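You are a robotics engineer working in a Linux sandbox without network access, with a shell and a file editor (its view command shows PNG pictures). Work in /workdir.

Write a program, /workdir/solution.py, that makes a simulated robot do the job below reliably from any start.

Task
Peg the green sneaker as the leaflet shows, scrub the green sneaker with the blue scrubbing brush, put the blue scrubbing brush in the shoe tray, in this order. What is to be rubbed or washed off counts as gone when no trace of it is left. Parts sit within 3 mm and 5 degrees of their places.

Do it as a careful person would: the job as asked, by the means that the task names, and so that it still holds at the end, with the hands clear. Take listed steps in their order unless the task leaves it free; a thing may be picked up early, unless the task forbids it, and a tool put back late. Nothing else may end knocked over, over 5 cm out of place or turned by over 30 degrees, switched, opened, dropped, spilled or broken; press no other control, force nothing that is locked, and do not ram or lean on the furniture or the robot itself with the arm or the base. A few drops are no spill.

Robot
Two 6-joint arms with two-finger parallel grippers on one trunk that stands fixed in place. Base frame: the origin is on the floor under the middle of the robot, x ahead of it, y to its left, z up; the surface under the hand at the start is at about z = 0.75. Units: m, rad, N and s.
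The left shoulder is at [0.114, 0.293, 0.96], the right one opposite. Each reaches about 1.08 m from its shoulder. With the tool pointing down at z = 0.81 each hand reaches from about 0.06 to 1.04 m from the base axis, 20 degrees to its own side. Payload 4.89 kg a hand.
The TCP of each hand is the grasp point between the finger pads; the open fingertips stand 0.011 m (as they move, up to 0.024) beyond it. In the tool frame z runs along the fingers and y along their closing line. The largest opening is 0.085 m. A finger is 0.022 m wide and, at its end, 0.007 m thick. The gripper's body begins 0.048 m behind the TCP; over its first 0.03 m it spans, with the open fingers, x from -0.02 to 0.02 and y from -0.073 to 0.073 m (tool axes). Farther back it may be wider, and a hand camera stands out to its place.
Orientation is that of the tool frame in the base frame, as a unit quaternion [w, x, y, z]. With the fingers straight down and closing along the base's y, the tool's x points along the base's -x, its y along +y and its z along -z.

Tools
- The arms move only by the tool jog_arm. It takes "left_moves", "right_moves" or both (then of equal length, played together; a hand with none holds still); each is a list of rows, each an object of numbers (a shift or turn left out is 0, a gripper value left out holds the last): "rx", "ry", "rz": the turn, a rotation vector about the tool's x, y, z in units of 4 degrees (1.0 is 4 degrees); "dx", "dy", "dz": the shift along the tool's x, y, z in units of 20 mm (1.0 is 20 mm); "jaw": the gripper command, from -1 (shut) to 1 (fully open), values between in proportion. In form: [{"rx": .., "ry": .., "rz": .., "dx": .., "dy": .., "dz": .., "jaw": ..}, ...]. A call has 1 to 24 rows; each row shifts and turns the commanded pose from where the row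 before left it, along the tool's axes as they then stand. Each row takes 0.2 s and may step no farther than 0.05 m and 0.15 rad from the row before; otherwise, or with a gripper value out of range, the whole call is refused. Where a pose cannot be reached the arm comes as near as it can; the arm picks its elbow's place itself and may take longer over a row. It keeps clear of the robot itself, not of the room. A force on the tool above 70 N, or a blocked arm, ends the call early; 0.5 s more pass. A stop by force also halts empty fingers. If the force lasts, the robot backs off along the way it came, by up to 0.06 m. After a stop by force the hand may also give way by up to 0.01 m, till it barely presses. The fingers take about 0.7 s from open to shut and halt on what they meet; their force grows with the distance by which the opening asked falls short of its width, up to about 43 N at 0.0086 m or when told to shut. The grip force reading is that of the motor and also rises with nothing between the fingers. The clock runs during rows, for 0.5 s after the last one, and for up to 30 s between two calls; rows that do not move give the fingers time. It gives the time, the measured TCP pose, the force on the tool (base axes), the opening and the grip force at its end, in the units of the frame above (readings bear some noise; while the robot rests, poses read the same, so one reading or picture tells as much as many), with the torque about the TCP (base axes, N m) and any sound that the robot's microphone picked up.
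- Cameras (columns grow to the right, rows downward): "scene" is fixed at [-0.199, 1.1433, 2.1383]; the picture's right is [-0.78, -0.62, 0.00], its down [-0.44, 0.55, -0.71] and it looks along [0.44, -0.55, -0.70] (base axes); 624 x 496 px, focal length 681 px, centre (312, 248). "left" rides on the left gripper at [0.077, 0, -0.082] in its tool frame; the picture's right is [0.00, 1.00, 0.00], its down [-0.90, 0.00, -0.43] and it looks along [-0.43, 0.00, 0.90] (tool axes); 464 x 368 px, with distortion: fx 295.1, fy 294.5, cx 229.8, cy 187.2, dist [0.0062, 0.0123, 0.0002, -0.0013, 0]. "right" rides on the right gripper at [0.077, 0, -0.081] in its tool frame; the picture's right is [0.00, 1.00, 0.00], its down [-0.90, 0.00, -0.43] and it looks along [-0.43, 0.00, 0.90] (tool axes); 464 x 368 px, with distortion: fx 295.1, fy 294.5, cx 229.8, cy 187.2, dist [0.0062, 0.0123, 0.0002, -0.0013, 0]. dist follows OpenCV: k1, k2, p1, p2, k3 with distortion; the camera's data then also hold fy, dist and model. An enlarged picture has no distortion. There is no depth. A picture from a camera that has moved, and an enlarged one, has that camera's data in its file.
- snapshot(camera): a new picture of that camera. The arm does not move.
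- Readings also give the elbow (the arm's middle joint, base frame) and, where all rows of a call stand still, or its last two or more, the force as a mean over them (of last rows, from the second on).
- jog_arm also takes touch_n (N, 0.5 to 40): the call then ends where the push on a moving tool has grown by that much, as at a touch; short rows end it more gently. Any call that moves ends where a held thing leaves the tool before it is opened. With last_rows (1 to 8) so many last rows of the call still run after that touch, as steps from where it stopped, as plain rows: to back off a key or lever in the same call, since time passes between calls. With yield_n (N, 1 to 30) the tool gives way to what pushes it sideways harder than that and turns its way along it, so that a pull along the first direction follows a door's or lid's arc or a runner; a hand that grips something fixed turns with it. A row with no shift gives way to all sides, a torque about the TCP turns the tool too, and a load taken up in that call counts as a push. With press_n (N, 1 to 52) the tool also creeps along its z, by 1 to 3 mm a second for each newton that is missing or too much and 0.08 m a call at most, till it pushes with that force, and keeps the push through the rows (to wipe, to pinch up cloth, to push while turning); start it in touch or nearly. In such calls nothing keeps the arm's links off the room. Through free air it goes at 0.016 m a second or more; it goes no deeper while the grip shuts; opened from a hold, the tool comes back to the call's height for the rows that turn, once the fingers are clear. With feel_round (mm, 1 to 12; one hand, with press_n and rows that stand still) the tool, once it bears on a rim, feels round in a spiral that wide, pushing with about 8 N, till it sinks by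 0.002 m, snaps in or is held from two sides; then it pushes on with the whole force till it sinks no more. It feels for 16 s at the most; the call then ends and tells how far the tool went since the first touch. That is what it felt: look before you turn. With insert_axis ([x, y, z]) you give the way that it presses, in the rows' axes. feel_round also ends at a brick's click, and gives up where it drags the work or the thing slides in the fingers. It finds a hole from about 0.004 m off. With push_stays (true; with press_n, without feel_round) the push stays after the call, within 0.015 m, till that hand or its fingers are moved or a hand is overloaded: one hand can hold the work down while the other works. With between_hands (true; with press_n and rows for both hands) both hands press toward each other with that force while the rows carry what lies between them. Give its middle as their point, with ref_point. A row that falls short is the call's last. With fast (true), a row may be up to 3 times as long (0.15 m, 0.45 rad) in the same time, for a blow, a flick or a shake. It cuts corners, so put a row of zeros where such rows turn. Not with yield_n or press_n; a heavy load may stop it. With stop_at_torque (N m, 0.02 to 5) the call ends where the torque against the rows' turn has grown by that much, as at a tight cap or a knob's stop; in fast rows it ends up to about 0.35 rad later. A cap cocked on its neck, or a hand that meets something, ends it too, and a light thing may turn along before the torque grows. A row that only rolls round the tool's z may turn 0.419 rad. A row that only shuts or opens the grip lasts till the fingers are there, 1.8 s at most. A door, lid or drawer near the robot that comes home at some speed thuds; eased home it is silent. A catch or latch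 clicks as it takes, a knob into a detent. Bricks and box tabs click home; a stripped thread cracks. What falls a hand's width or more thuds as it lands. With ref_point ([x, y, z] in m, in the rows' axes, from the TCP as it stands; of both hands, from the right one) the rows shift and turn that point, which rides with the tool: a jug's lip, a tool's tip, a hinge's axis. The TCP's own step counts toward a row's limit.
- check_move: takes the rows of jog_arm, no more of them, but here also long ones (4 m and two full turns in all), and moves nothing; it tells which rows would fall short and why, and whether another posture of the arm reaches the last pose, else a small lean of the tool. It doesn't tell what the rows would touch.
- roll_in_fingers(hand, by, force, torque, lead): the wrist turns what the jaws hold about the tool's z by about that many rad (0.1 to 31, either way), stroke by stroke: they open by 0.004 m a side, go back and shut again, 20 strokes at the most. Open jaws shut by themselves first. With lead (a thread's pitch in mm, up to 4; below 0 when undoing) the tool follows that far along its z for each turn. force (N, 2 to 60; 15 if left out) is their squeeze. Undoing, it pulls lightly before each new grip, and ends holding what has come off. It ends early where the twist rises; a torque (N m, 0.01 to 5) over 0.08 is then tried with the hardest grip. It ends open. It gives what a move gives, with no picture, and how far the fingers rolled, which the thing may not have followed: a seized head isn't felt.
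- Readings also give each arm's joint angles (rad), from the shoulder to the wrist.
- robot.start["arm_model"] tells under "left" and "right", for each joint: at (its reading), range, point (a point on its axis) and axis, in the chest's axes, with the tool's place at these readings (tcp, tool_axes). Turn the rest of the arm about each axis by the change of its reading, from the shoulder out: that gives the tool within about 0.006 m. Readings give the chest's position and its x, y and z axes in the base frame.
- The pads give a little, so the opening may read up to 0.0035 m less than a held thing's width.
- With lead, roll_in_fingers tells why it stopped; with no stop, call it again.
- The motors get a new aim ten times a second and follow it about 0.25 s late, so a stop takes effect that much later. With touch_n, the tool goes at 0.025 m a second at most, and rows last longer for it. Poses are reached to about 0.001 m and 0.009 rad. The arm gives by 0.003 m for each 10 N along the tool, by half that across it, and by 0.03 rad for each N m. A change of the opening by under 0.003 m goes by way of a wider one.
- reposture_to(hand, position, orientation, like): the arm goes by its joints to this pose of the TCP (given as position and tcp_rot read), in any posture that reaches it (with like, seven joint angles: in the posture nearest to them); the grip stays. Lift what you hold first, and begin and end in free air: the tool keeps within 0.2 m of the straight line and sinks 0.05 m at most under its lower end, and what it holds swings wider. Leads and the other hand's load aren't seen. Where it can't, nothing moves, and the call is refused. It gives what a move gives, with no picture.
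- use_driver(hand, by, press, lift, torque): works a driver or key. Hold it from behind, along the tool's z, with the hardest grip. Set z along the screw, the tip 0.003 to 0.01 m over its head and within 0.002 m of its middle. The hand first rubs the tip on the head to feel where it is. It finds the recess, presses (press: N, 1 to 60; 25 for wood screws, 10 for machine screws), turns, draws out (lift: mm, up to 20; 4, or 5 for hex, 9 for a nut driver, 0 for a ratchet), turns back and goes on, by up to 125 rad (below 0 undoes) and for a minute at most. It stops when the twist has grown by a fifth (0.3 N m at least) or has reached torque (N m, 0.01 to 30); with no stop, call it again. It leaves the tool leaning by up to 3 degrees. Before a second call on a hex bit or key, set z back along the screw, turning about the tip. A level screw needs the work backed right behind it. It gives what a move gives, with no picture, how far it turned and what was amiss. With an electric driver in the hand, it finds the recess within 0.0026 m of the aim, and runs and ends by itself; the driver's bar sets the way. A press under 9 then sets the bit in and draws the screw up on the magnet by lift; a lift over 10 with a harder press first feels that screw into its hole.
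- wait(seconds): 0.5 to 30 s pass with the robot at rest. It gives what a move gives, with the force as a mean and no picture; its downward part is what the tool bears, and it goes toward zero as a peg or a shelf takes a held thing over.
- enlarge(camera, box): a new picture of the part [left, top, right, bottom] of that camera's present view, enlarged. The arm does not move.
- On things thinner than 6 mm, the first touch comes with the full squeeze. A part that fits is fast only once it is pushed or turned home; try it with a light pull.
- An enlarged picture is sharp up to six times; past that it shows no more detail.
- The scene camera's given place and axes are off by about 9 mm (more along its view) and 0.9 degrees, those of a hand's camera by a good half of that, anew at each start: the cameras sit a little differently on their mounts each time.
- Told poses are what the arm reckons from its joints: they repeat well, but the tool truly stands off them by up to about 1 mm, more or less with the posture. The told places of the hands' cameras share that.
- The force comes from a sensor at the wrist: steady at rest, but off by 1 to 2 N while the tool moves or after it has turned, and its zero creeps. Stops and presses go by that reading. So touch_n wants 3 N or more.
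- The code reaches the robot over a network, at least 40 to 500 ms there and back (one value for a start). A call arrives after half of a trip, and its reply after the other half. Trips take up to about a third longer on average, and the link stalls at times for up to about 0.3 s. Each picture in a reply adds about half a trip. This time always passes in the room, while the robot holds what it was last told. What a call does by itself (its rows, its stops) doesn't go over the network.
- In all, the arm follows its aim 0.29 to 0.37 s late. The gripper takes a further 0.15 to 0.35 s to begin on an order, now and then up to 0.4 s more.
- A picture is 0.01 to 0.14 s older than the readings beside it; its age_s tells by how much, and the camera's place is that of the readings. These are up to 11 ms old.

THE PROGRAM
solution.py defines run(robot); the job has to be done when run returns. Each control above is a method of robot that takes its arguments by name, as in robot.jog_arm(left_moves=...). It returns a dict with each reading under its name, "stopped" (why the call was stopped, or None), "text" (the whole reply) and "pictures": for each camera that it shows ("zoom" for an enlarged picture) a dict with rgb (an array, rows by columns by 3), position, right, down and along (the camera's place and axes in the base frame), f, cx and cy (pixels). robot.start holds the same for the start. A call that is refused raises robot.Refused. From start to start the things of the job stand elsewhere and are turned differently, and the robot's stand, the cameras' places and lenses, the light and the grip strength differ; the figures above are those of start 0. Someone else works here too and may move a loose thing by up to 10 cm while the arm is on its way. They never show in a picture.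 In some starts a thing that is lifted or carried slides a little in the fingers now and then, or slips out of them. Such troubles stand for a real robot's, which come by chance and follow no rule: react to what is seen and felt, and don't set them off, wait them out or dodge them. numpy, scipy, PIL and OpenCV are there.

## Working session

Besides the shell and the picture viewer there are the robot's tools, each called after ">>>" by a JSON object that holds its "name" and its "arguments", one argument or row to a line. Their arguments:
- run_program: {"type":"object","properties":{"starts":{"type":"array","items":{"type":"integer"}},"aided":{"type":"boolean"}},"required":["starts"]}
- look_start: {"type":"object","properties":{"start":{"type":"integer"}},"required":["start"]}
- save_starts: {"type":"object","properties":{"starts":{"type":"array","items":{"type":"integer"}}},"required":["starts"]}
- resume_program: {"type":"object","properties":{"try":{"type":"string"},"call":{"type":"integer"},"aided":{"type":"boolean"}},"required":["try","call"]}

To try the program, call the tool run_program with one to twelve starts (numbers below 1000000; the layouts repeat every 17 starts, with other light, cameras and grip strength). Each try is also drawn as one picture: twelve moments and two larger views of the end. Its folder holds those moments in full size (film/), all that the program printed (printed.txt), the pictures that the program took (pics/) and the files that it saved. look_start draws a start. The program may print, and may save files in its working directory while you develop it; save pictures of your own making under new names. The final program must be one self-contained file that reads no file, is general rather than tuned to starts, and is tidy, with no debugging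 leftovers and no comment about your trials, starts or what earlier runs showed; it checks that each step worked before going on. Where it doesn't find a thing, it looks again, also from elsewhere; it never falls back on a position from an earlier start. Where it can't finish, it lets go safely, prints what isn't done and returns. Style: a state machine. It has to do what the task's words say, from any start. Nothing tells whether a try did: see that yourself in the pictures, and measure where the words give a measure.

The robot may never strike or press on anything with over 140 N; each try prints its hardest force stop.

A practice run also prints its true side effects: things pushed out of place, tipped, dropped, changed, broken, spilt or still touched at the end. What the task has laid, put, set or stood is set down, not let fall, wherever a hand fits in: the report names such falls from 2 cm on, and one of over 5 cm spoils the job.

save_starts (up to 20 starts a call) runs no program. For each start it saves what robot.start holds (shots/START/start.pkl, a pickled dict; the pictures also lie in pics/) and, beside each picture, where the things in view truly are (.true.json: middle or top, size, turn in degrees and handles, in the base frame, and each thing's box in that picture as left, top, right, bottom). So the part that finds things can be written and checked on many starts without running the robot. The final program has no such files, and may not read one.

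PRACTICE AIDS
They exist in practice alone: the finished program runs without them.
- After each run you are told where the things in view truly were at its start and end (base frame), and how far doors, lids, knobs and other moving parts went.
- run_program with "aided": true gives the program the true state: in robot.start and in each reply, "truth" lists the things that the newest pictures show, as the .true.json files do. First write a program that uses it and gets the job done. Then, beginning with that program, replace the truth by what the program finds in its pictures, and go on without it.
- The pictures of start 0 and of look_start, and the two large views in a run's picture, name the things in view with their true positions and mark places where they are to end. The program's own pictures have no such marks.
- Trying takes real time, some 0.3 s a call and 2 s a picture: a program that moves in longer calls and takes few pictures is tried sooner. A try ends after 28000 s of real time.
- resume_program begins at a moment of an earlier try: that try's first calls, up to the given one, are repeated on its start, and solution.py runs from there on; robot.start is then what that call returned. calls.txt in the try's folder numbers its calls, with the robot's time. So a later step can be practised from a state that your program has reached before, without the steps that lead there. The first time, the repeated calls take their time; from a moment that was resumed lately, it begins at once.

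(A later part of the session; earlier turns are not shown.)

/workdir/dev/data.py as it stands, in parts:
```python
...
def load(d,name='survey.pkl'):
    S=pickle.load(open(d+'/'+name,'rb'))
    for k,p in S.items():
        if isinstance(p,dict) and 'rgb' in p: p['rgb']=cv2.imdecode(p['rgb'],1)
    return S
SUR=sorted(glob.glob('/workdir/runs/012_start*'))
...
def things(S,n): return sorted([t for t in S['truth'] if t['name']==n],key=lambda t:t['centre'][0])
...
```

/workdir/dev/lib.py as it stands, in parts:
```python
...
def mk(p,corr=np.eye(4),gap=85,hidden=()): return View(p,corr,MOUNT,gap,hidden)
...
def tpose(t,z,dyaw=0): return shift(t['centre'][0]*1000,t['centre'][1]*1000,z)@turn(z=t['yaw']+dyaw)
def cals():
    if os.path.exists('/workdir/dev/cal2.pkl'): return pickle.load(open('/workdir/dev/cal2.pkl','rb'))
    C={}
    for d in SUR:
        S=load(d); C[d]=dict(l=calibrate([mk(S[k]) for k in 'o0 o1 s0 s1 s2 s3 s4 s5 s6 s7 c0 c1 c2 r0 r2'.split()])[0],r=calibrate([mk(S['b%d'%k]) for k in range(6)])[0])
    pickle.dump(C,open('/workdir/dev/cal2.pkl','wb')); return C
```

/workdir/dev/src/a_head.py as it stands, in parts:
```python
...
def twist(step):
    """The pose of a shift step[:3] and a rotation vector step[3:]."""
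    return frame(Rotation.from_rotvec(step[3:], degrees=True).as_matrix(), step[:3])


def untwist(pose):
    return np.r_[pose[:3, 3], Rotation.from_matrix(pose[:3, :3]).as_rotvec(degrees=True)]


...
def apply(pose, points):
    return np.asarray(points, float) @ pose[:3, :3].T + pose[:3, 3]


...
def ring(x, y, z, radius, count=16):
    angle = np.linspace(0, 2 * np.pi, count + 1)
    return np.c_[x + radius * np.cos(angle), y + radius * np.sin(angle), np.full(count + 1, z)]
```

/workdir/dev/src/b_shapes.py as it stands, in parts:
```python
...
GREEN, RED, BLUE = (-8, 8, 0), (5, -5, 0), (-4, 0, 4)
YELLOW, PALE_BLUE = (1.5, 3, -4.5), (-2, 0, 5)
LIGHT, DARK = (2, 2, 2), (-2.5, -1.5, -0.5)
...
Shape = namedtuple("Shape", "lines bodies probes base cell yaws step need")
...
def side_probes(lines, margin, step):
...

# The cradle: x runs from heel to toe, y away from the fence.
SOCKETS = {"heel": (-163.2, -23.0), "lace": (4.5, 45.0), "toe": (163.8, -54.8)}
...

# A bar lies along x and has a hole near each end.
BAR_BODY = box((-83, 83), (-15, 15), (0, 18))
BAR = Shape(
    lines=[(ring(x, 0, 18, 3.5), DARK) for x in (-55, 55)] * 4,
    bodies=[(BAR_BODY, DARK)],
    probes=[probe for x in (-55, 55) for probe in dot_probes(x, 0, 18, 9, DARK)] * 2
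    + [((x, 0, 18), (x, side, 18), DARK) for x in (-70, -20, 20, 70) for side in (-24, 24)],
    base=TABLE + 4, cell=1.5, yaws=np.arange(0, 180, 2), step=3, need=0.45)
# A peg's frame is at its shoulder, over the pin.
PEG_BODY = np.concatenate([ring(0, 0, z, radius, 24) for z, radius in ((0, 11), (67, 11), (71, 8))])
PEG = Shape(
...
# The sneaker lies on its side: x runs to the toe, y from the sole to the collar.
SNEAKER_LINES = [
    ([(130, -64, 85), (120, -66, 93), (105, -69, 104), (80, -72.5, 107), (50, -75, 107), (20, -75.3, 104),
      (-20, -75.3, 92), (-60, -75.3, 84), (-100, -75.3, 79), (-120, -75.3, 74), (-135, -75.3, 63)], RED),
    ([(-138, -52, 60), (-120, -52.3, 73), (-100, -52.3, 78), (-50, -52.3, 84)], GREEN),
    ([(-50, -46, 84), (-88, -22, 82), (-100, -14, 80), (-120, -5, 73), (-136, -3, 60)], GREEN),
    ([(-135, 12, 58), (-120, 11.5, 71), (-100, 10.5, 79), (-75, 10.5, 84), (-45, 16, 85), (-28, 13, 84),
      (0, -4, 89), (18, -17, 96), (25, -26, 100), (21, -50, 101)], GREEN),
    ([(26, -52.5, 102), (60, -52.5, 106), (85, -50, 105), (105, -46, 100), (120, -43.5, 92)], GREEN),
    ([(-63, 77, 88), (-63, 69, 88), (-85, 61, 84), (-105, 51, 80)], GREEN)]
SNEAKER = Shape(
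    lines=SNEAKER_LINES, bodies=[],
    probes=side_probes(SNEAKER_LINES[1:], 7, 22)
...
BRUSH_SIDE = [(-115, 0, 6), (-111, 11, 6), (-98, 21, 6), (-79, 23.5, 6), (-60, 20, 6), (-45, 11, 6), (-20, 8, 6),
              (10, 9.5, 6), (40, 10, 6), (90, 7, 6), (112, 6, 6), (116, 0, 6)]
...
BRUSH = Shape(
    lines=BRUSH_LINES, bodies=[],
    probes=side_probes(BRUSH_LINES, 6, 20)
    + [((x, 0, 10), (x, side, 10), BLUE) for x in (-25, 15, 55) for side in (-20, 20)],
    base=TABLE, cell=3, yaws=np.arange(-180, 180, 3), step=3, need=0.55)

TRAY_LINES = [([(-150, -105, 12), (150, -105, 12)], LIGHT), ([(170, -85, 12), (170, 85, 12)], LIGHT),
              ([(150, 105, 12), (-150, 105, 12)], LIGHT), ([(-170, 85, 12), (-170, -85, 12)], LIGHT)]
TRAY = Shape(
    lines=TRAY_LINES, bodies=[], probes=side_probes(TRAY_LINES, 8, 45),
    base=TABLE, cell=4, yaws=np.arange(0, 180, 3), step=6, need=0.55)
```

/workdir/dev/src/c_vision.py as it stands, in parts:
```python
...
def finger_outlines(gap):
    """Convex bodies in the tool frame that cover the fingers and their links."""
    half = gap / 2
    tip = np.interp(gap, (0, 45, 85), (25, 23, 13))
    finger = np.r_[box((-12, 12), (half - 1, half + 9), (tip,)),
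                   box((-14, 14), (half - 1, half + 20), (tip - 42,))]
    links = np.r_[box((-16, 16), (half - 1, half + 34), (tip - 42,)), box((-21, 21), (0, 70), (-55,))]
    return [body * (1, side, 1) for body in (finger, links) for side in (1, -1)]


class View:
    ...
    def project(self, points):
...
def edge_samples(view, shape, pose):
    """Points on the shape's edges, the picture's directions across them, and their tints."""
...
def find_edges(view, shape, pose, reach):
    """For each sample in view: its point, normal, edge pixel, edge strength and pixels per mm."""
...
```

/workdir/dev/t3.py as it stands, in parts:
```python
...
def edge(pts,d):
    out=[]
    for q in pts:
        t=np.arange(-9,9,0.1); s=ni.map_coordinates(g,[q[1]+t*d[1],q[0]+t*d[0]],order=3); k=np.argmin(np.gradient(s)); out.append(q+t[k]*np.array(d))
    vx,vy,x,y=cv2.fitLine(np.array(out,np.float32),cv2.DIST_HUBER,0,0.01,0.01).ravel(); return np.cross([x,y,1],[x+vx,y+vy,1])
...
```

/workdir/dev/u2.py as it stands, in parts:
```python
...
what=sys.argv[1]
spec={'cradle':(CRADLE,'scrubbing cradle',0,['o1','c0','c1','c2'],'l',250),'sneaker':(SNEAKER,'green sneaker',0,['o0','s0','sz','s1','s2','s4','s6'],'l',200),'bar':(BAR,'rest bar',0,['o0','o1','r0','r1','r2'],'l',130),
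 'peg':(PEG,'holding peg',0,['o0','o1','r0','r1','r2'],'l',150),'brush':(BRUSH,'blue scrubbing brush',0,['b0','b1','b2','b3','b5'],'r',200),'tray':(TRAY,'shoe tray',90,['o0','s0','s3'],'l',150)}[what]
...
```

View /tmp/m.png

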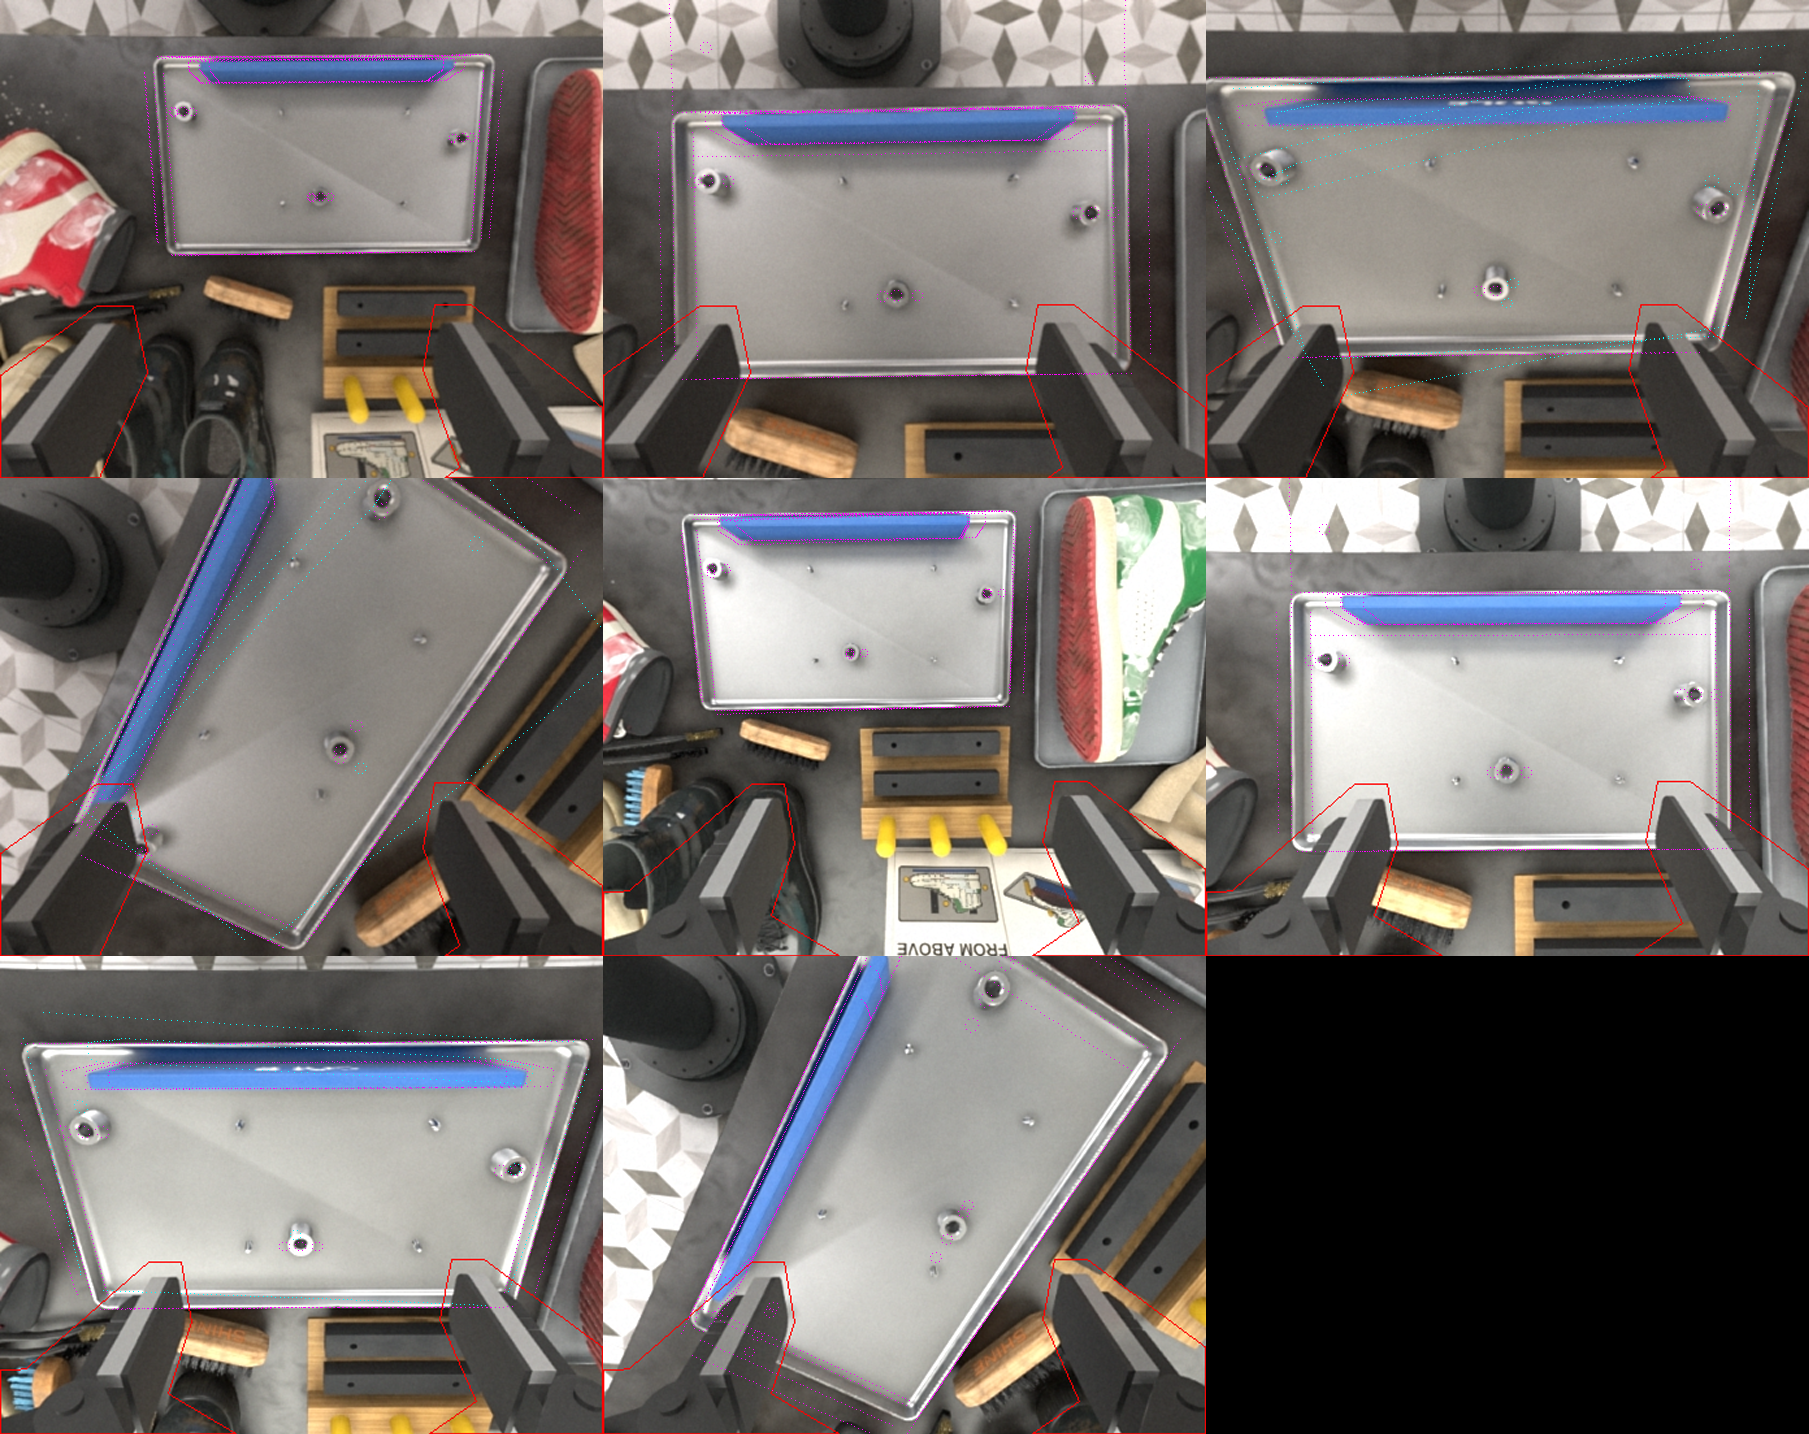

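```bash
cd /workdir/dev; cat > refine.py <<'E'
from lib import *
def refine(build,p0,sig,data,iters=5,slack=(30,30,.01,.01,.01,15),psig=(1,1,.01,.01,.01,.4)):
    """data: list of (views, true pose)"""
    p=np.array(p0,float); poses=[fit(v,build(p),t,slack)[0] for v,t in data]
    for it in range(iters):
        sh=build(p); rows=[]; n=len(p); H=np.zeros((n+6*len(data),)*2); g=np.zeros(len(H)); allr=[]
        pert=[build(p+0.02*e) for e in np.eye(n)]
        for k,(views,t) in enumerate(data):
            idx=np.r_[np.arange(n),n+6*k+np.arange(6)]
            for v in views:
                P,N,F,St,sc=find_edges(v,sh,poses[k],3.0 if it<2 else 2.0)
                if not len(P): continue
                P0=edge_samples(v,sh,poses[k])[0]; sel=np.array([np.argmin(norm(P0-q,axis=1)) for q in P])
                def r(P,pose): return ((v.project(apply(pose,P))-F)*N).sum(1)/np.maximum(0.5*sc,0.7)
                r0=r(P,poses[k]); J=[]
                for s2 in pert:
                    P2=edge_samples(v,s2,poses[k])[0]
                    J.append((r(P2[sel],poses[k])-r0)/0.02 if len(P2)==len(P0) and abs(P2-P0).max()<0.2 else 0*r0)
                J+= [(r(P,poses[k]@twist(0.01*e))-r0)/0.01 for e in np.eye(6)]
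                J=np.array(J).T; w=np.clip(2*St-.3,0,1)/(1+r0**2)**2/4
                H[np.ix_(idx,idx)]+=J.T@(w[:,None]*J); g[idx]+=J.T@(w*r0); allr+=list(r0[St>.25])
            e=untwist(inv(t)@poses[k]); W=1/np.square(psig); H[idx[n:],idx[n:]]+=W; g[idx[n:]]+=W*e
        W=1/np.square(sig); H[np.arange(n),np.arange(n)]+=W; g[:n]+=W*(p-p0)
        d=-np.linalg.solve(H,g); p+=d[:n]; poses=[P@twist(d[n+6*k:n+6*k+6]) for k,P in enumerate(poses)]
    print('median |r|',np.median(np.abs(allr)))
    print(np.array([untwist(inv(t)@P) for (v,t),P in zip(data,poses)]).T)
    return p
def dataset(name,keys,z,dy=0,h='l'):
    C=cals(); out=[]
    for d in SUR:
        S=load(d); V=[mk(S[k],C[d][h]) for k in keys]
        out+=[(V,tpose(t,z,dy)) for t in things(S,name)]
    return out
E
cat > u3.py <<'E'
from refine import *
def build(p):
    a,b,h,f0,f1,g0,g1,z0,z1,sz,r=p[:11]; S=p[11:].reshape(3,2)
    return CRADLE._replace(lines=[(ring(x,y,sz,r),DARK) for x,y in S]*3+[([(-178,-b,h),(178,-b,h)],LIGHT),([(a,-98,h),(a,98,h)],LIGHT),([(178,b,h),(-178,b,h)],LIGHT),([(-a,98,h),(-a,-98,h)],LIGHT)],bodies=[(box((f0,f1),(g0,g1),(z0,z1)),BLUE)])
p0=np.r_[195,115,23,-134.5,134.5,-101,-91,4,58,24,5,np.ravel(list(SOCKETS.values()))]
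print(refine(build,p0,np.full(len(p0),3.),dataset('scrubbing cradle',['o0','o1','c0','c1','c2','r0','s0'],750)))
def build(p):
    l,w,h,r,x,hz=p
    return BAR._replace(lines=[(ring(s,0,hz,r),DARK) for s in (-x,x)]*4,bodies=[(box((-l,l),(-w,w),(0,h)),DARK)])
p0=[83,15,18,3.5,55,18]
print(refine(build,p0,np.full(len(p0),2.),dataset('rest bar',['r0','r1','r2','o1'],754)))
def build(p):
    r,z1,z2,r2,z0,z3,r3=p
    return PEG._replace(bodies=[(np.concatenate([ring(0,0,z,q,24) for z,q in((z0,r),(z1,r),(z2,r2),(z3,r3))]),YELLOW)])
p0=[11,65,69,9.5,0,71,6]
print(refine(build,p0,np.full(len(p0),2.),dataset('holding peg',['r0','r1','r2','o1'],776),slack=(30,30,.01,.01,.01,.01),psig=(1,1,.01,.01,.01,.01)))
def build(p):
    a,b,h=p
    return TRAY._replace(lines=[([(-150,-b,h),(150,-b,h)],LIGHT),([(a,-85,h),(a,85,h)],LIGHT),([(150,b,h),(-150,b,h)],LIGHT),([(-a,85,h),(-a,-85,h)],LIGHT)])
print(refine(build,[170,105,12],np.full(3,2.),dataset('shoe tray',['o0','s0','s1','s2','s3'],750,90)))
E
python u3.py
cat > u4.py <<'E'
from refine import *
L0=[(np.array(l,float),t) for l,t in SNEAKER_LINES]
def build(p):
    out=[];i=0
    for l,t in L0:
        d=np.gradient(l[:,:2],axis=0); n=np.c_[-d[:,1],d[:,0]]/norm(d,axis=1)[:,None]; q=p[i:i+2*len(l)].reshape(-1,2); i+=2*len(l)
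        out.append((l+np.c_[n*q[:,:1],q[:,1]],t))
    return SNEAKER._replace(lines=out)
n=2*sum(len(l) for l,t in L0)
p=refine(build,np.zeros(n),np.tile([1.5,3.],n//2),dataset('green sneaker',['s0','sz','s1','s2','s3','s4','s5','s6','s7'],754),psig=(1,1,.01,.3,.1,.4))
for l,t in build(p).lines: print([tuple(np.round(q,1).tolist()) for q in l])
E
python u4.py
```

```text
median |r| 0.39533621871224334
[[-0.27 -1.14  0.76 -0.07  1.66 -0.17 -0.28  0.27 -0.19 -0.46 -0.64 -1.34]
 [-0.63  0.25  0.97  0.31 -0.61 -0.11 -0.51 -0.14 -0.85 -0.35  0.81  0.85]
 [ 0.   -0.   -0.   -0.   -0.    0.   -0.    0.   -0.    0.   -0.    0.  ]
 [ 0.   -0.    0.    0.   -0.   -0.   -0.   -0.   -0.    0.    0.    0.  ]
 [ 0.   -0.   -0.   -0.   -0.   -0.    0.    0.    0.    0.   -0.   -0.  ]
 [ 0.39  0.25 -0.37  0.1  -0.07  0.05  0.04  0.09 -0.06 -0.11  0.04 -0.01]]
[ 195.12  115.4    22.25 -133.84  133.55  -99.7   -90.46    4.67   59.53   22.69    5.81 -162.77  -22.69    4.35   44.68  163.68  -55.09]
median |r| 1.0334229825586831
[[-1.14  0.02  0.06 -0.93  0.21 -0.67  0.05  1.28 -1.05  0.    0.2  -0.11 -1.03  0.07  0.27 -0.67 -0.95  0.01 -0.52  0.92 -0.03  0.6   0.15 -3.4 ]
 [ 0.04 -0.01  0.08  0.01  0.12  0.13  0.65 -0.05 -0.09 -0.02  0.13  0.01 -0.03 -0.06  0.01 -0.08  0.14 -0.05 -0.07  0.01  0.53 -0.03  0.03  1.84]
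 [-0.    0.    0.   -0.   -0.   -0.   -0.    0.    0.   -0.    0.   -0.   -0.    0.   -0.   -0.   -0.   -0.   -0.    0.    0.    0.    0.    0.  ]
 [-0.   -0.   -0.   -0.    0.   -0.   -0.    0.    0.    0.   -0.   -0.    0.    0.    0.   -0.    0.    0.    0.    0.   -0.   -0.   -0.   -0.  ]
 [ 0.   -0.   -0.    0.   -0.    0.   -0.   -0.    0.    0.   -0.   -0.    0.   -0.    0.    0.    0.    0.   -0.   -0.   -0.   -0.   -0.   -0.  ]
 [-0.01 -0.   -0.02  0.01  0.01  0.02 -0.09 -0.01  0.02 -0.   -0.01  0.   -0.02 -0.01 -0.   -0.    0.   -0.01 -0.01 -0.01 -0.07 -0.    0.02 -0.32]]
[85.18 15.59 19.89  3.77 52.4  16.69]
median |r| 0.33338104680851954
[[ 0.14  0.04 -0.09 -1.15 -1.22 -1.21  1.04  0.71  0.38 -0.01 -0.18 -0.19  1.38  1.17  1.98 -0.25 -0.28 -0.44  0.96  0.53  0.27  0.3   0.42  0.4   0.24  0.46 -0.34
   0.08  0.18  0.22 -0.75 -0.46 -0.33 -1.42 -1.51 -1.33]
 [-0.88 -0.84 -0.78  0.06  0.45  0.49 -0.11 -0.18 -0.12 -0.19  0.21 -0.42 -0.37 -0.87 -0.7  -0.14  0.06  0.2  -1.41 -1.08 -1.79  0.05  0.66  0.3  -0.9  -0.96 -0.35
  -0.12 -0.06 -0.18  0.2   0.05 -0.11  0.59  0.87  0.34]
 [ 0.    0.    0.   -0.   -0.   -0.    0.    0.    0.   -0.   -0.    0.   -0.   -0.   -0.    0.    0.    0.   -0.   -0.   -0.    0.    0.    0.    0.   -0.   -0.
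  -0.    0.    0.    0.    0.    0.    0.    0.    0.  ]
 [ 0.    0.    0.    0.    0.    0.    0.    0.    0.    0.    0.    0.    0.    0.    0.   -0.   -0.   -0.    0.    0.    0.   -0.   -0.    0.    0.    0.    0.
  -0.   -0.    0.    0.    0.    0.   -0.   -0.    0.  ]
 [-0.   -0.   -0.    0.   -0.    0.    0.    0.   -0.    0.    0.    0.    0.    0.    0.   -0.    0.   -0.    0.    0.    0.    0.    0.   -0.    0.    0.    0.
   0.    0.    0.   -0.    0.    0.   -0.    0.    0.  ]
 [-0.   -0.   -0.    0.   -0.    0.   -0.   -0.    0.    0.    0.   -0.    0.    0.    0.   -0.    0.   -0.    0.   -0.    0.   -0.    0.    0.    0.   -0.    0.
   0.    0.    0.   -0.    0.   -0.   -0.    0.    0.  ]]
[10.7  67.47 70.02  9.63  1.53 71.    6.  ]
median |r| 0.4106144228555444
[[-0.93 -0.09  0.46 -0.09 -0.63 -0.61 -0.97 -0.15  0.07 -0.23 -0.15  0.02]
 [ 0.13  0.28 -1.62 -0.38 -2.    0.22 -0.83 -0.07 -0.   -0.22  0.9   1.7 ]
 [ 0.   -0.   -0.   -0.   -0.    0.   -0.    0.   -0.    0.   -0.    0.  ]
 [-0.    0.    0.    0.    0.   -0.    0.    0.   -0.   -0.    0.    0.  ]
 [ 0.    0.   -0.    0.    0.   -0.    0.   -0.    0.   -0.   -0.   -0.  ]
 [ 0.22  0.11  0.05 -0.29 -0.16 -0.05 -0.09 -0.28 -0.08 -0.09  0.26  0.37]]
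[170.45 105.49  12.68]
median |r| 0.31968162035754877
[[-1.36 -0.47  0.56 -0.57 -1.21 -1.5  -1.35 -0.99  0.25 -0.79  0.14 -0.57]
 [-0.13  1.27  0.37  1.06 -1.22  0.23  0.62 -0.44 -0.02 -0.1   1.26  1.95]
 [ 0.   -0.   -0.   -0.   -0.    0.   -0.    0.   -0.    0.    0.   -0.  ]
 [-0.23  0.18 -0.02 -0.02  0.02 -0.31  0.32 -0.56 -0.01 -0.05 -0.05  0.05]
 [ 0.04 -0.05 -0.05  0.03 -0.02  0.01 -0.01  0.04 -0.07  0.06 -0.02 -0.04]
 [ 0.13  0.06  0.04 -0.39 -0.14 -0.14  0.05 -0.47 -0.2  -0.14  0.26  0.33]]
[(129.8, -63.2, 88.1), (120.0, -65.8, 94.8), (105.0, -69.2, 101.8), (80.1, -73.4, 107.5), (50.0, -75.9, 108.8), (20.0, -75.8, 103.8), (-20.0, -75.8, 92.1), (-60.0, -75.8, 83.9), (-100.0, -75.8, 80.2), (-120.0, -75.8, 74.6), (-135.0, -75.8, 66.3)]
[(-138.0, -52.3, 60.9), (-120.0, -53.0, 72.1), (-100.0, -52.7, 77.2), (-50.0, -52.6, 82.8)]
[(-51.3, -48.1, 84.7), (-87.5, -21.2, 82.1), (-100.2, -14.4, 80.5), (-120.1, -5.4, 73.6), (-136.0, -3.3, 61.4)]
[(-135.0, 11.5, 58.2), (-120.0, 12.0, 71.3), (-100.0, 10.1, 79.2), (-75.0, 10.4, 84.3), (-45.1, 17.0, 85.3), (-28.0, 13.1, 83.6), (-0.1, -4.1, 88.8), (18.3, -16.7, 95.4), (25.9, -25.9, 99.4), (22.1, -50.2, 101.2)]
[(26.0, -53.1, 102.1), (60.0, -52.9, 105.8), (84.9, -49.4, 103.4), (105.1, -46.3, 98.6), (119.9, -42.9, 91.0)]
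[(-61.1, 77.0, 88.8), (-62.5, 68.4, 89.6), (-85.2, 61.5, 87.4), (-105.4, 51.9, 80.4)]
```

```bash
cd /workdir/dev; python - <<'E'
import re
s=open('src/b_shapes.py').read()
a=s.index('# The cradle: x runs'); b=s.index('# A bar lies along')
s=s[:a]+'''def rim_lines(length, width, z):
    """The straight parts of a tray's outer edge."""
    x, y = length / 2, width / 2
    return [(np.array(line) * (side, side, 1), LIGHT) for side in (1, -1)
            for line in ([(18 - x, -y, z), (x - 18, -y, z)], [(x, 18 - y, z), (x, y - 18, z)])]


# The cradle: x runs from heel to toe, y away from the fence.
SOCKETS = {"heel": (-163.0, -22.8), "lace": (4.4, 44.8), "toe": (163.7, -55.0)}
SOCKET_TOP = 23.0
CRADLE = Shape(
    lines=rim_lines(390.3, 230.7, 22.3) + [(ring(x, y, SOCKET_TOP, 5.8), DARK) for x, y in SOCKETS.values()] * 3,
    bodies=[(box((-133.7, 133.7), (-99.7, -90.5), (4.5, 59)), BLUE)],
    probes=[((x, -96, 55), (x, -96 + side, 55), BLUE) for x in (-125, -60, 60, 125) for side in (-45, 45)]
    + [((x, -96, 55), (1.3 * x, -96, 55), BLUE) for x in (-128, 128, -122, 122)]
    + side_probes(rim_lines(390, 230, 20), 7, 70),
    base=TABLE, cell=4, yaws=np.arange(-180, 180, 3), step=4, need=0.6)

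'''+s[b:]
s=s.replace("((0, 11), (67, 11), (71, 8))","((1, 10.8), (67.5, 10.8), (70.5, 9))")
a=s.index('SNEAKER_LINES = ['); b=s.index('SNEAKER = Shape')
s=s[:a]+'''SNEAKER_LINES = [
    ([(130, -63.2, 88), (120, -65.8, 95), (105, -69.2, 102), (80, -73.4, 107.5), (50, -75.8, 109),
      (20, -75.8, 104), (-20, -75.8, 92), (-60, -75.8, 84), (-100, -75.8, 80), (-120, -75.8, 74.5),
      (-135, -75.8, 66)], RED),
    ([(-138, -52.5, 61), (-120, -52.8, 72), (-100, -52.7, 77), (-50, -52.6, 83)], GREEN),
    ([(-54, -46, 84.5), (-87.5, -21.2, 82), (-100, -14.4, 80.5), (-120, -5.4, 73.5), (-136, -3.3, 61.5)], GREEN),
    ([(-135, 11.5, 58), (-120, 12, 71), (-100, 10.1, 79), (-75, 10.4, 84), (-45, 17, 85), (-28, 13.1, 83.5),
      (0, -4.1, 89), (18.3, -16.7, 95.5), (25.9, -26, 99.5), (22.1, -50, 101)], GREEN),
    ([(26, -53, 102), (60, -52.9, 106), (85, -49.4, 103.5), (105, -46.3, 98.5), (120, -42.9, 91)], GREEN),
    ([(-61.1, 77, 89), (-62.5, 68.4, 89.5), (-85.2, 61.5, 87.5), (-105.4, 51.9, 80.5)], GREEN)]
'''+s[b:]
a=s.index('TRAY_LINES = ['); 
s=s[:a]+'''TRAY = Shape(
    lines=rim_lines(341, 211, 12.5), bodies=[], probes=side_probes(rim_lines(341, 211, 12.5), 8, 45),
    base=TABLE, cell=4, yaws=np.arange(0, 180, 3), step=6, need=0.55)


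'''
open('src/b_shapes.py','w').write(s)
s=open('src/c_vision.py').read()
s=s.replace("(25, 23, 13))","(24, 21, 10))")
open('src/c_vision.py','w').write(s)
E
cat > u3.py <<'E'
from refine import *
def build(p):
    l,w,h,r,x,hz=p
    return BAR._replace(lines=[(ring(s,0,hz,r),DARK) for s in (-x,x)]*4,bodies=[(box((-l,l),(-w,w),(0,h)),DARK)])
p0=[83,15,18,3.5,55,18]
print(refine(build,p0,np.full(len(p0),2.),dataset('rest bar',['r0','r1','r2','o1'],754,90)))
B=np.array(BRUSH_SIDE,float)
def build(p):
    d=np.gradient(B[:,:2],axis=0); n=np.c_[-d[:,1],d[:,0]]/norm(d,axis=1)[:,None]; n[0]=(-1,0); n[-1]=(1,0); q=p.reshape(-1,2); S=B+np.c_[n*q[:,:1],q[:,1]]
    return BRUSH._replace(lines=[(S[::-1],PALE_BLUE),(S*(1,-1,1),PALE_BLUE)])
p=refine(build,np.zeros(2*len(B)),np.tile([2.,4.],len(B)),dataset('blue scrubbing brush',['b1','b2','b3','b4','b5'],750,0,'r'),psig=(2,2,.01,.01,.01,.6))
print(build(p).lines[0][0][::-1].round(1).tolist())
E
python u3.py; sed -i "s/'rest bar',0/'rest bar',90/" u2.py; python u2.py bar;  cp /tmp/m.png /tmp/m1.png; python u2.py sneaker
```

```text
median |r| 0.3068729515166331
[[ 0.03  0.05  1.12  1.2  -0.77 -0.78 -0.22 -0.01 -1.49 -1.83  0.39 -0.08  0.08  0.23 -0.31 -0.03 -0.14 -0.36 -0.13 -0.19  1.22  0.9   1.43  1.92]
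 [ 0.75  0.61 -0.69 -0.55 -0.57 -0.58 -0.5  -0.48  0.59  0.8  -0.23 -0.16  0.4   0.57 -0.09 -0.81  0.66  0.79  0.33  0.13 -0.35 -0.31 -0.27 -0.34]
 [ 0.    0.   -0.   -0.    0.    0.   -0.   -0.   -0.   -0.    0.    0.   -0.   -0.    0.    0.   -0.   -0.    0.    0.    0.    0.    0.    0.  ]
 [-0.   -0.    0.   -0.    0.   -0.    0.   -0.    0.   -0.    0.   -0.    0.   -0.    0.   -0.    0.   -0.    0.   -0.    0.   -0.    0.   -0.  ]
 [ 0.    0.   -0.   -0.   -0.    0.   -0.   -0.   -0.   -0.    0.    0.   -0.   -0.   -0.    0.   -0.   -0.    0.    0.   -0.    0.    0.    0.  ]
 [-0.02  0.    0.06  0.1  -0.03 -0.08  0.23  0.24 -0.12 -0.15 -0.23 -0.27  0.18  0.14 -0.01 -0.4  -0.38 -0.37 -0.03 -0.02  0.47  0.47  0.46  0.46]]
[82.89 14.87 18.21  3.53 54.91 18.62]
median |r| 0.47092691321801955
[[ 0.77  0.11  0.07 -0.11  0.73  1.16  2.41  0.28  0.61  1.52  0.68  0.19]
 [ 1.51  0.77  0.85  1.97  1.45 -0.26  0.65  0.62  1.44 -0.87  1.34  0.66]
 [ 0.    0.   -0.   -0.   -0.   -0.    0.    0.    0.    0.   -0.    0.  ]
 [ 0.    0.   -0.    0.    0.    0.    0.    0.    0.    0.   -0.    0.  ]
 [ 0.    0.   -0.    0.    0.   -0.   -0.   -0.    0.   -0.   -0.    0.  ]
 [ 0.13  0.09 -0.11  0.06  0.38 -0.21 -0.21 -0.17  0.09 -0.35 -0.13 -0.97]]
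[[-118.3, 0.0, 9.9], [-113.5, 13.0, 8.5], [-98.8, 22.9, 8.0], [-79.0, 25.0, 4.1], [-59.9, 20.3, 3.3], [-44.9, 11.3, 5.4], [-20.0, 8.3, 6.0], [10.0, 9.6, 5.6], [40.0, 11.2, 6.2], [90.0, 7.6, 5.8], [112.6, 8.1, 5.9], [119.2, 0.0, 7.3]]
18 o0:(-1.7,-0.0,0.0|0.3 q0.80)(MISS)f0.35 o1:(0.3,-0.2,-0.2|-0.0 q0.80)(MISS)f0.39 r0:(0.1,0.5,0.0|-0.1 q0.77)(0.1,0.4,-0.2|-0.1 q0.74)f0.32 r1:(-0.4,0.9,0.1|-0.1 q0.59)(-0.5,0.8,-0.0|-0.1 q0.74)f0.35 r2:(0.2,1.0,0.3|0.1 q0.77)(0.3,0.5,0.0|0.1 q0.74)f0.35 0.2s
19 o0:(MISS)(MISS)f0.38 o1:(1.1,-1.1,-0.2|0.1 q0.81)(MISS)f0.39 r0:(1.2,-0.6,-0.3|0.1 q0.75)(1.3,-0.7,-0.3|0.1 q0.75)f0.31 r1:(1.0,-0.8,-0.3|0.1 q0.62)(1.0,-0.6,-0.2|0.1 q0.76)f0.30 r2:(0.9,-0.8,-0.3|0.1 q0.76)(1.0,-1.0,-0.4|0.1 q0.75)f0.32 0.2s
20 o0:(MISS)(MISS)f0.41 o1:(MISS)(MISS)f0.45 r0:(-0.9,-0.7,-0.1|0.1 q0.73)(-0.9,-1.0,-0.0|-0.1 q0.74)f0.28 r1:(-1.2,-0.4,-0.2|-0.0 q0.59)(-1.2,-0.1,-0.0|0.0 q0.73)f0.35 r2:(-0.6,-0.6,-0.1|-0.1 q0.77)(-0.6,-0.9,-0.3|-0.0 q0.74)f0.31 0.2s
21 o0:(-0.1,-0.4,-0.2|0.3 q0.79)(0.2,-0.6,-0.1|0.3 q0.77)f0.34 o1:(0.0,-0.7,-0.1|0.2 q0.77)(0.4,-0.9,-0.1|0.4 q0.73)f0.43 r0:(-0.5,-0.5,-0.1|0.3 q0.74)(-0.3,-0.8,-0.3|0.2 q0.75)f0.29 r1:(-0.5,-0.4,-0.5|0.2 q0.57)(-0.3,-0.3,-0.5|0.3 q0.75)f0.27 r2:(-0.2,-0.6,-0.2|0.2 q0.77)(-0.0,-0.9,-0.4|0.2 q0.74)f0.29 0.2s
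22 o0:(-2.2,0.7,-0.1|-0.0 q0.78)(MISS)f0.35 o1:(-1.8,0.7,-0.1|-0.1 q0.77)(-2.1,0.8,-0.1|-0.3 q0.73)f0.37 r0:(-1.6,0.5,0.2|-0.2 q0.65)(-2.0,0.6,0.0|-0.2 q0.74)f0.35 r1:(-1.5,0.4,0.1|-0.2 q0.56)(-1.8,0.8,0.1|-0.1 q0.73)f0.27 r2:(-1.6,0.6,-0.1|-0.1 q0.76)(-1.9,0.5,-0.2|-0.1 q0.73)f0.29 0.2s
23 o0:(MISS)(MISS)f0.36 o1:(0.8,-0.8,0.2|-0.2 q0.77)(0.4,-0.8,0.2|-0.2 q0.72)f0.40 r0:(0.2,-0.1,0.5|-0.3 q0.57)(-0.4,-0.2,0.5|-0.4 q0.75)f0.24 r1:(0.3,-0.4,0.6|-0.3 q0.67)(-0.4,-0.0,0.3|-0.2 q0.69)f0.36 r2:(0.7,-0.1,0.6|-0.3 q0.77)(0.1,-0.2,0.5|-0.3 q0.74)f0.33 0.2s
24 o0:(0.6,0.3,-0.3|0.2 q0.87)(MISS)f0.36 o1:(0.5,0.1,-0.3|0.2 q0.77)(0.5,0.2,-0.2|0.3 q0.73)f0.36 r0:(-0.1,0.3,-0.4|0.2 q0.77)(0.1,0.1,-0.6|0.1 q0.75)f0.29 r1:(-0.4,0.4,-0.7|0.2 q0.64)(-0.1,0.6,-0.6|0.1 q0.75)f0.30 r2:(-0.1,0.3,-0.6|0.2 q0.77)(0.1,0.1,-0.7|0.2 q0.74)f0.31 0.2s
26 o0:(-0.2,0.1,0.2|-0.0 q0.61)(MISS)f0.43 o1:(-0.7,0.2,0.1|0.0 q0.61)(MISS)f0.37 r0:(-0.1,0.0,0.6|-0.0 q0.57)(-0.1,-1.0,0.7|-0.5 q0.74)f0.34 r1:(-0.2,-0.2,0.8|0.0 q0.64)(-0.2,-0.6,0.6|-0.5 q0.75)f0.37 r2:(-0.4,-0.2,0.6|-0.1 q0.55)(0.3,-0.9,0.7|-0.4 q0.73)f0.35 0.2s
28 o0:(-0.6,0.5,-0.1|-0.4 q0.88)(MISS)f0.35 o1:(0.2,0.2,-0.1|-0.4 q0.76)(-0.1,0.2,-0.1|-0.4 q0.73)f0.36 r0:(-0.2,0.8,0.0|-0.4 q0.76)(-0.5,0.7,-0.2|-0.4 q0.76)f0.31 r1:(-0.4,0.5,-0.2|-0.4 q0.71)(-0.5,0.8,-0.1|-0.4 q0.76)f0.28 r2:(-0.2,0.7,-0.0|-0.4 q0.76)(-0.3,0.5,-0.1|-0.4 q0.74)f0.33 0.2s
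29 o0:(-0.5,-0.1,0.1|-0.0 q0.77)(MISS)f0.33 o1:(0.3,0.3,0.0|0.0 q0.77)(MISS)f0.36 r0:(-0.3,0.3,0.1|-0.0 q0.71)(-0.3,0.1,0.1|-0.0 q0.74)f0.27 r1:(-0.2,0.3,0.5|-0.0 q0.47)(-0.3,0.2,0.3|-0.1 q0.68)f0.34 r2:(-0.1,0.3,0.5|-0.0 q0.77)(-0.2,-0.2,0.2|-0.0 q0.73)f0.32 0.2s
32 o0:(MISS)(MISS)f0.43 o1:(MISS)(MISS)f0.40 r0:(1.1,-0.3,0.2|0.5 q0.75)(0.8,-0.5,0.1|0.5 q0.74)f0.29 r1:(1.1,-0.3,0.0|0.5 q0.63)(0.7,-0.1,0.0|0.6 q0.75)f0.32 r2:(1.3,-0.4,0.4|0.5 q0.77)(1.0,-0.7,0.2|0.5 q0.73)f0.32 0.2s
33 o0:(1.7,-1.1,-0.1|0.4 q0.78)(MISS)f0.40 o1:(1.6,-1.0,0.1|0.4 q0.80)(MISS)f0.43 r0:(1.1,-0.1,0.2|0.6 q0.66)(1.7,-0.3,0.2|0.5 q0.74)f0.26 r1:(MISS)(1.9,-0.1,0.3|0.5 q0.75)f0.32 r2:(1.6,-0.3,0.6|0.5 q0.77)(2.1,-0.7,0.3|0.5 q0.74)f0.30 0.2s
18 o0:(-0.8,-0.3,0.3|0.2 q0.92) s0:(-1.2,0.3,1.0|0.1 q0.89)f0.24 sz:(-1.4,0.3,0.7|0.2 q0.89)f0.16 s1:(-2.3,0.2,0.9|0.2 q0.86)f0.18 s2:(-1.7,0.6,0.4|0.2 q0.90) s4:(-1.2,0.2,0.6|0.1 q0.88) s6:(-0.9,0.1,0.4|0.2 q0.92)f0.14 0.2s
19 o0:(-0.8,1.2,-0.1|0.1 q0.93)f0.29 s0:(-0.7,1.1,-0.1|0.0 q0.91)f0.23 sz:(-0.7,0.9,-0.2|0.0 q0.90)f0.23 s1:(-0.8,1.1,-0.6|0.0 q0.89)f0.20 s2:(-0.6,1.0,-0.5|0.1 q0.91) s4:(-0.6,1.0,-0.3|0.0 q0.87)f0.19 s6:(-0.6,0.8,-0.2|0.0 q0.91)f0.14 0.2s
20 o0:(0.7,0.3,-0.3|0.1 q0.94) s0:(0.4,0.4,-0.6|0.1 q0.93)f0.25 sz:(0.4,0.2,-0.4|0.0 q0.91)f0.14 s1:(0.6,0.4,-0.4|-0.0 q0.89)f0.14 s2:(0.4,0.1,-0.4|0.0 q0.90) s4:(0.4,0.1,-0.4|-0.0 q0.89)f0.19 s6:(0.4,0.4,-0.5|0.0 q0.93)f0.15 0.2s
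21 o0:(-0.7,1.6,0.3|-0.3 q0.88)f0.29 s0:(-0.8,1.3,0.5|-0.4 q0.88)f0.26 sz:(-0.7,1.0,0.2|-0.4 q0.89)f0.15 s1:(-0.7,1.1,-0.1|-0.4 q0.91) s2:(-0.7,1.2,0.0|-0.3 q0.88)f0.18 s4:(-0.6,1.0,0.0|-0.3 q0.88)f0.20 s6:(-0.4,0.9,0.4|-0.4 q0.86)f0.15 0.2s
22 o0:(-1.3,-0.9,-0.1|-0.1 q0.93)f0.29 s0:(-1.5,-1.1,0.1|-0.1 q0.92)f0.26 sz:(-1.5,-1.4,-0.1|-0.2 q0.89)f0.25 s1:(-1.4,-1.0,-0.4|-0.1 q0.89) s2:(-1.3,-1.2,0.1|-0.1 q0.92) s4:(-1.4,-1.1,-0.0|-0.1 q0.87) s6:(-1.3,-1.3,-0.3|-0.1 q0.91)f0.15 0.2s
23 o0:(-1.7,1.1,-0.1|-0.0 q0.93)f0.29 s0:(-1.6,0.9,0.3|-0.1 q0.93)f0.22 sz:(-1.5,0.5,0.2|-0.1 q0.91)f0.13 s1:(-1.7,0.7,0.0|-0.1 q0.91)f0.18 s2:(-1.5,0.8,0.2|-0.0 q0.90) s4:(-1.2,0.5,0.2|-0.1 q0.89)f0.16 s6:(-1.3,1.2,0.1|-0.1 q0.94)f0.15 0.2s
24 o0:(-1.6,0.3,-0.3|0.1 q0.94)f0.28 s0:(-1.5,0.3,-0.6|-0.0 q0.93)f0.25 sz:(-1.4,0.0,-0.7|-0.1 q0.90)f0.16 s1:(-1.5,0.0,-1.0|-0.0 q0.92)f0.16 s2:(-1.6,0.0,-0.8|0.1 q0.90) s4:(-1.6,-0.1,-0.8|-0.0 q0.89)f0.19 s6:(-1.4,0.1,-0.3|-0.1 q0.93)f0.17 0.2s
26 o0:(-0.7,0.7,0.4|-0.3 q0.94) s0:(-0.9,0.4,0.8|-0.4 q0.93)f0.23 sz:(-0.9,0.3,0.7|-0.4 q0.91)f0.15 s1:(-1.4,0.2,0.8|-0.5 q0.90)f0.18 s2:(-0.9,0.2,0.5|-0.4 q0.90) s4:(-0.9,0.5,0.5|-0.4 q0.89)f0.14 s6:(-0.9,1.1,0.5|-0.4 q0.91)f0.15 0.2s
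28 o0:(0.3,0.3,-0.2|-0.2 q0.93) s0:(0.1,-0.2,0.2|-0.2 q0.93)f0.24 sz:(-0.1,-0.2,0.0|-0.3 q0.91)f0.23 s1:(0.4,-0.0,-0.3|-0.3 q0.86) s2:(0.3,0.2,-0.4|-0.2 q0.91) s4:(0.0,-0.1,-0.4|-0.2 q0.90)f0.11 s6:(-0.2,0.0,-0.3|-0.2 q0.93) 0.2s
29 o0:(-0.6,-0.0,0.4|-0.1 q0.92) s0:(-0.8,0.1,0.8|-0.1 q0.89)f0.20 sz:(-0.9,-0.0,0.8|-0.1 q0.89)f0.20 s1:(-1.3,-0.0,0.3|-0.1 q0.88)f0.19 s2:(-0.8,0.6,0.4|0.0 q0.90) s4:(-0.7,0.5,0.5|-0.1 q0.88) s6:(-0.7,0.1,0.5|-0.1 q0.91)f0.12 0.2s
32 o0:(0.2,1.7,-0.0|0.3 q0.94) s0:(0.2,1.3,0.0|0.3 q0.91)f0.26 sz:(0.1,1.3,-0.1|0.2 q0.87)f0.23 s1:(-0.1,1.1,0.1|0.2 q0.90)f0.21 s2:(0.1,1.4,-0.4|0.3 q0.90) s4:(0.1,1.0,-0.2|0.3 q0.88)f0.19 s6:(0.1,1.5,-0.1|0.3 q0.90)f0.16 0.3s
33 o0:(-0.7,2.2,0.1|0.4 q0.93)f0.24 s0:(-0.7,2.0,0.3|0.3 q0.94)f0.25 sz:(-0.8,1.9,0.3|0.3 q0.91)f0.24 s1:(-1.2,1.9,0.5|0.3 q0.89)f0.20 s2:(-0.7,2.1,-0.1|0.4 q0.93) s4:(-0.6,2.0,-0.1|0.3 q0.90) s6:(-0.6,2.0,0.1|0.4 q0.93)f0.15 0.3s
```

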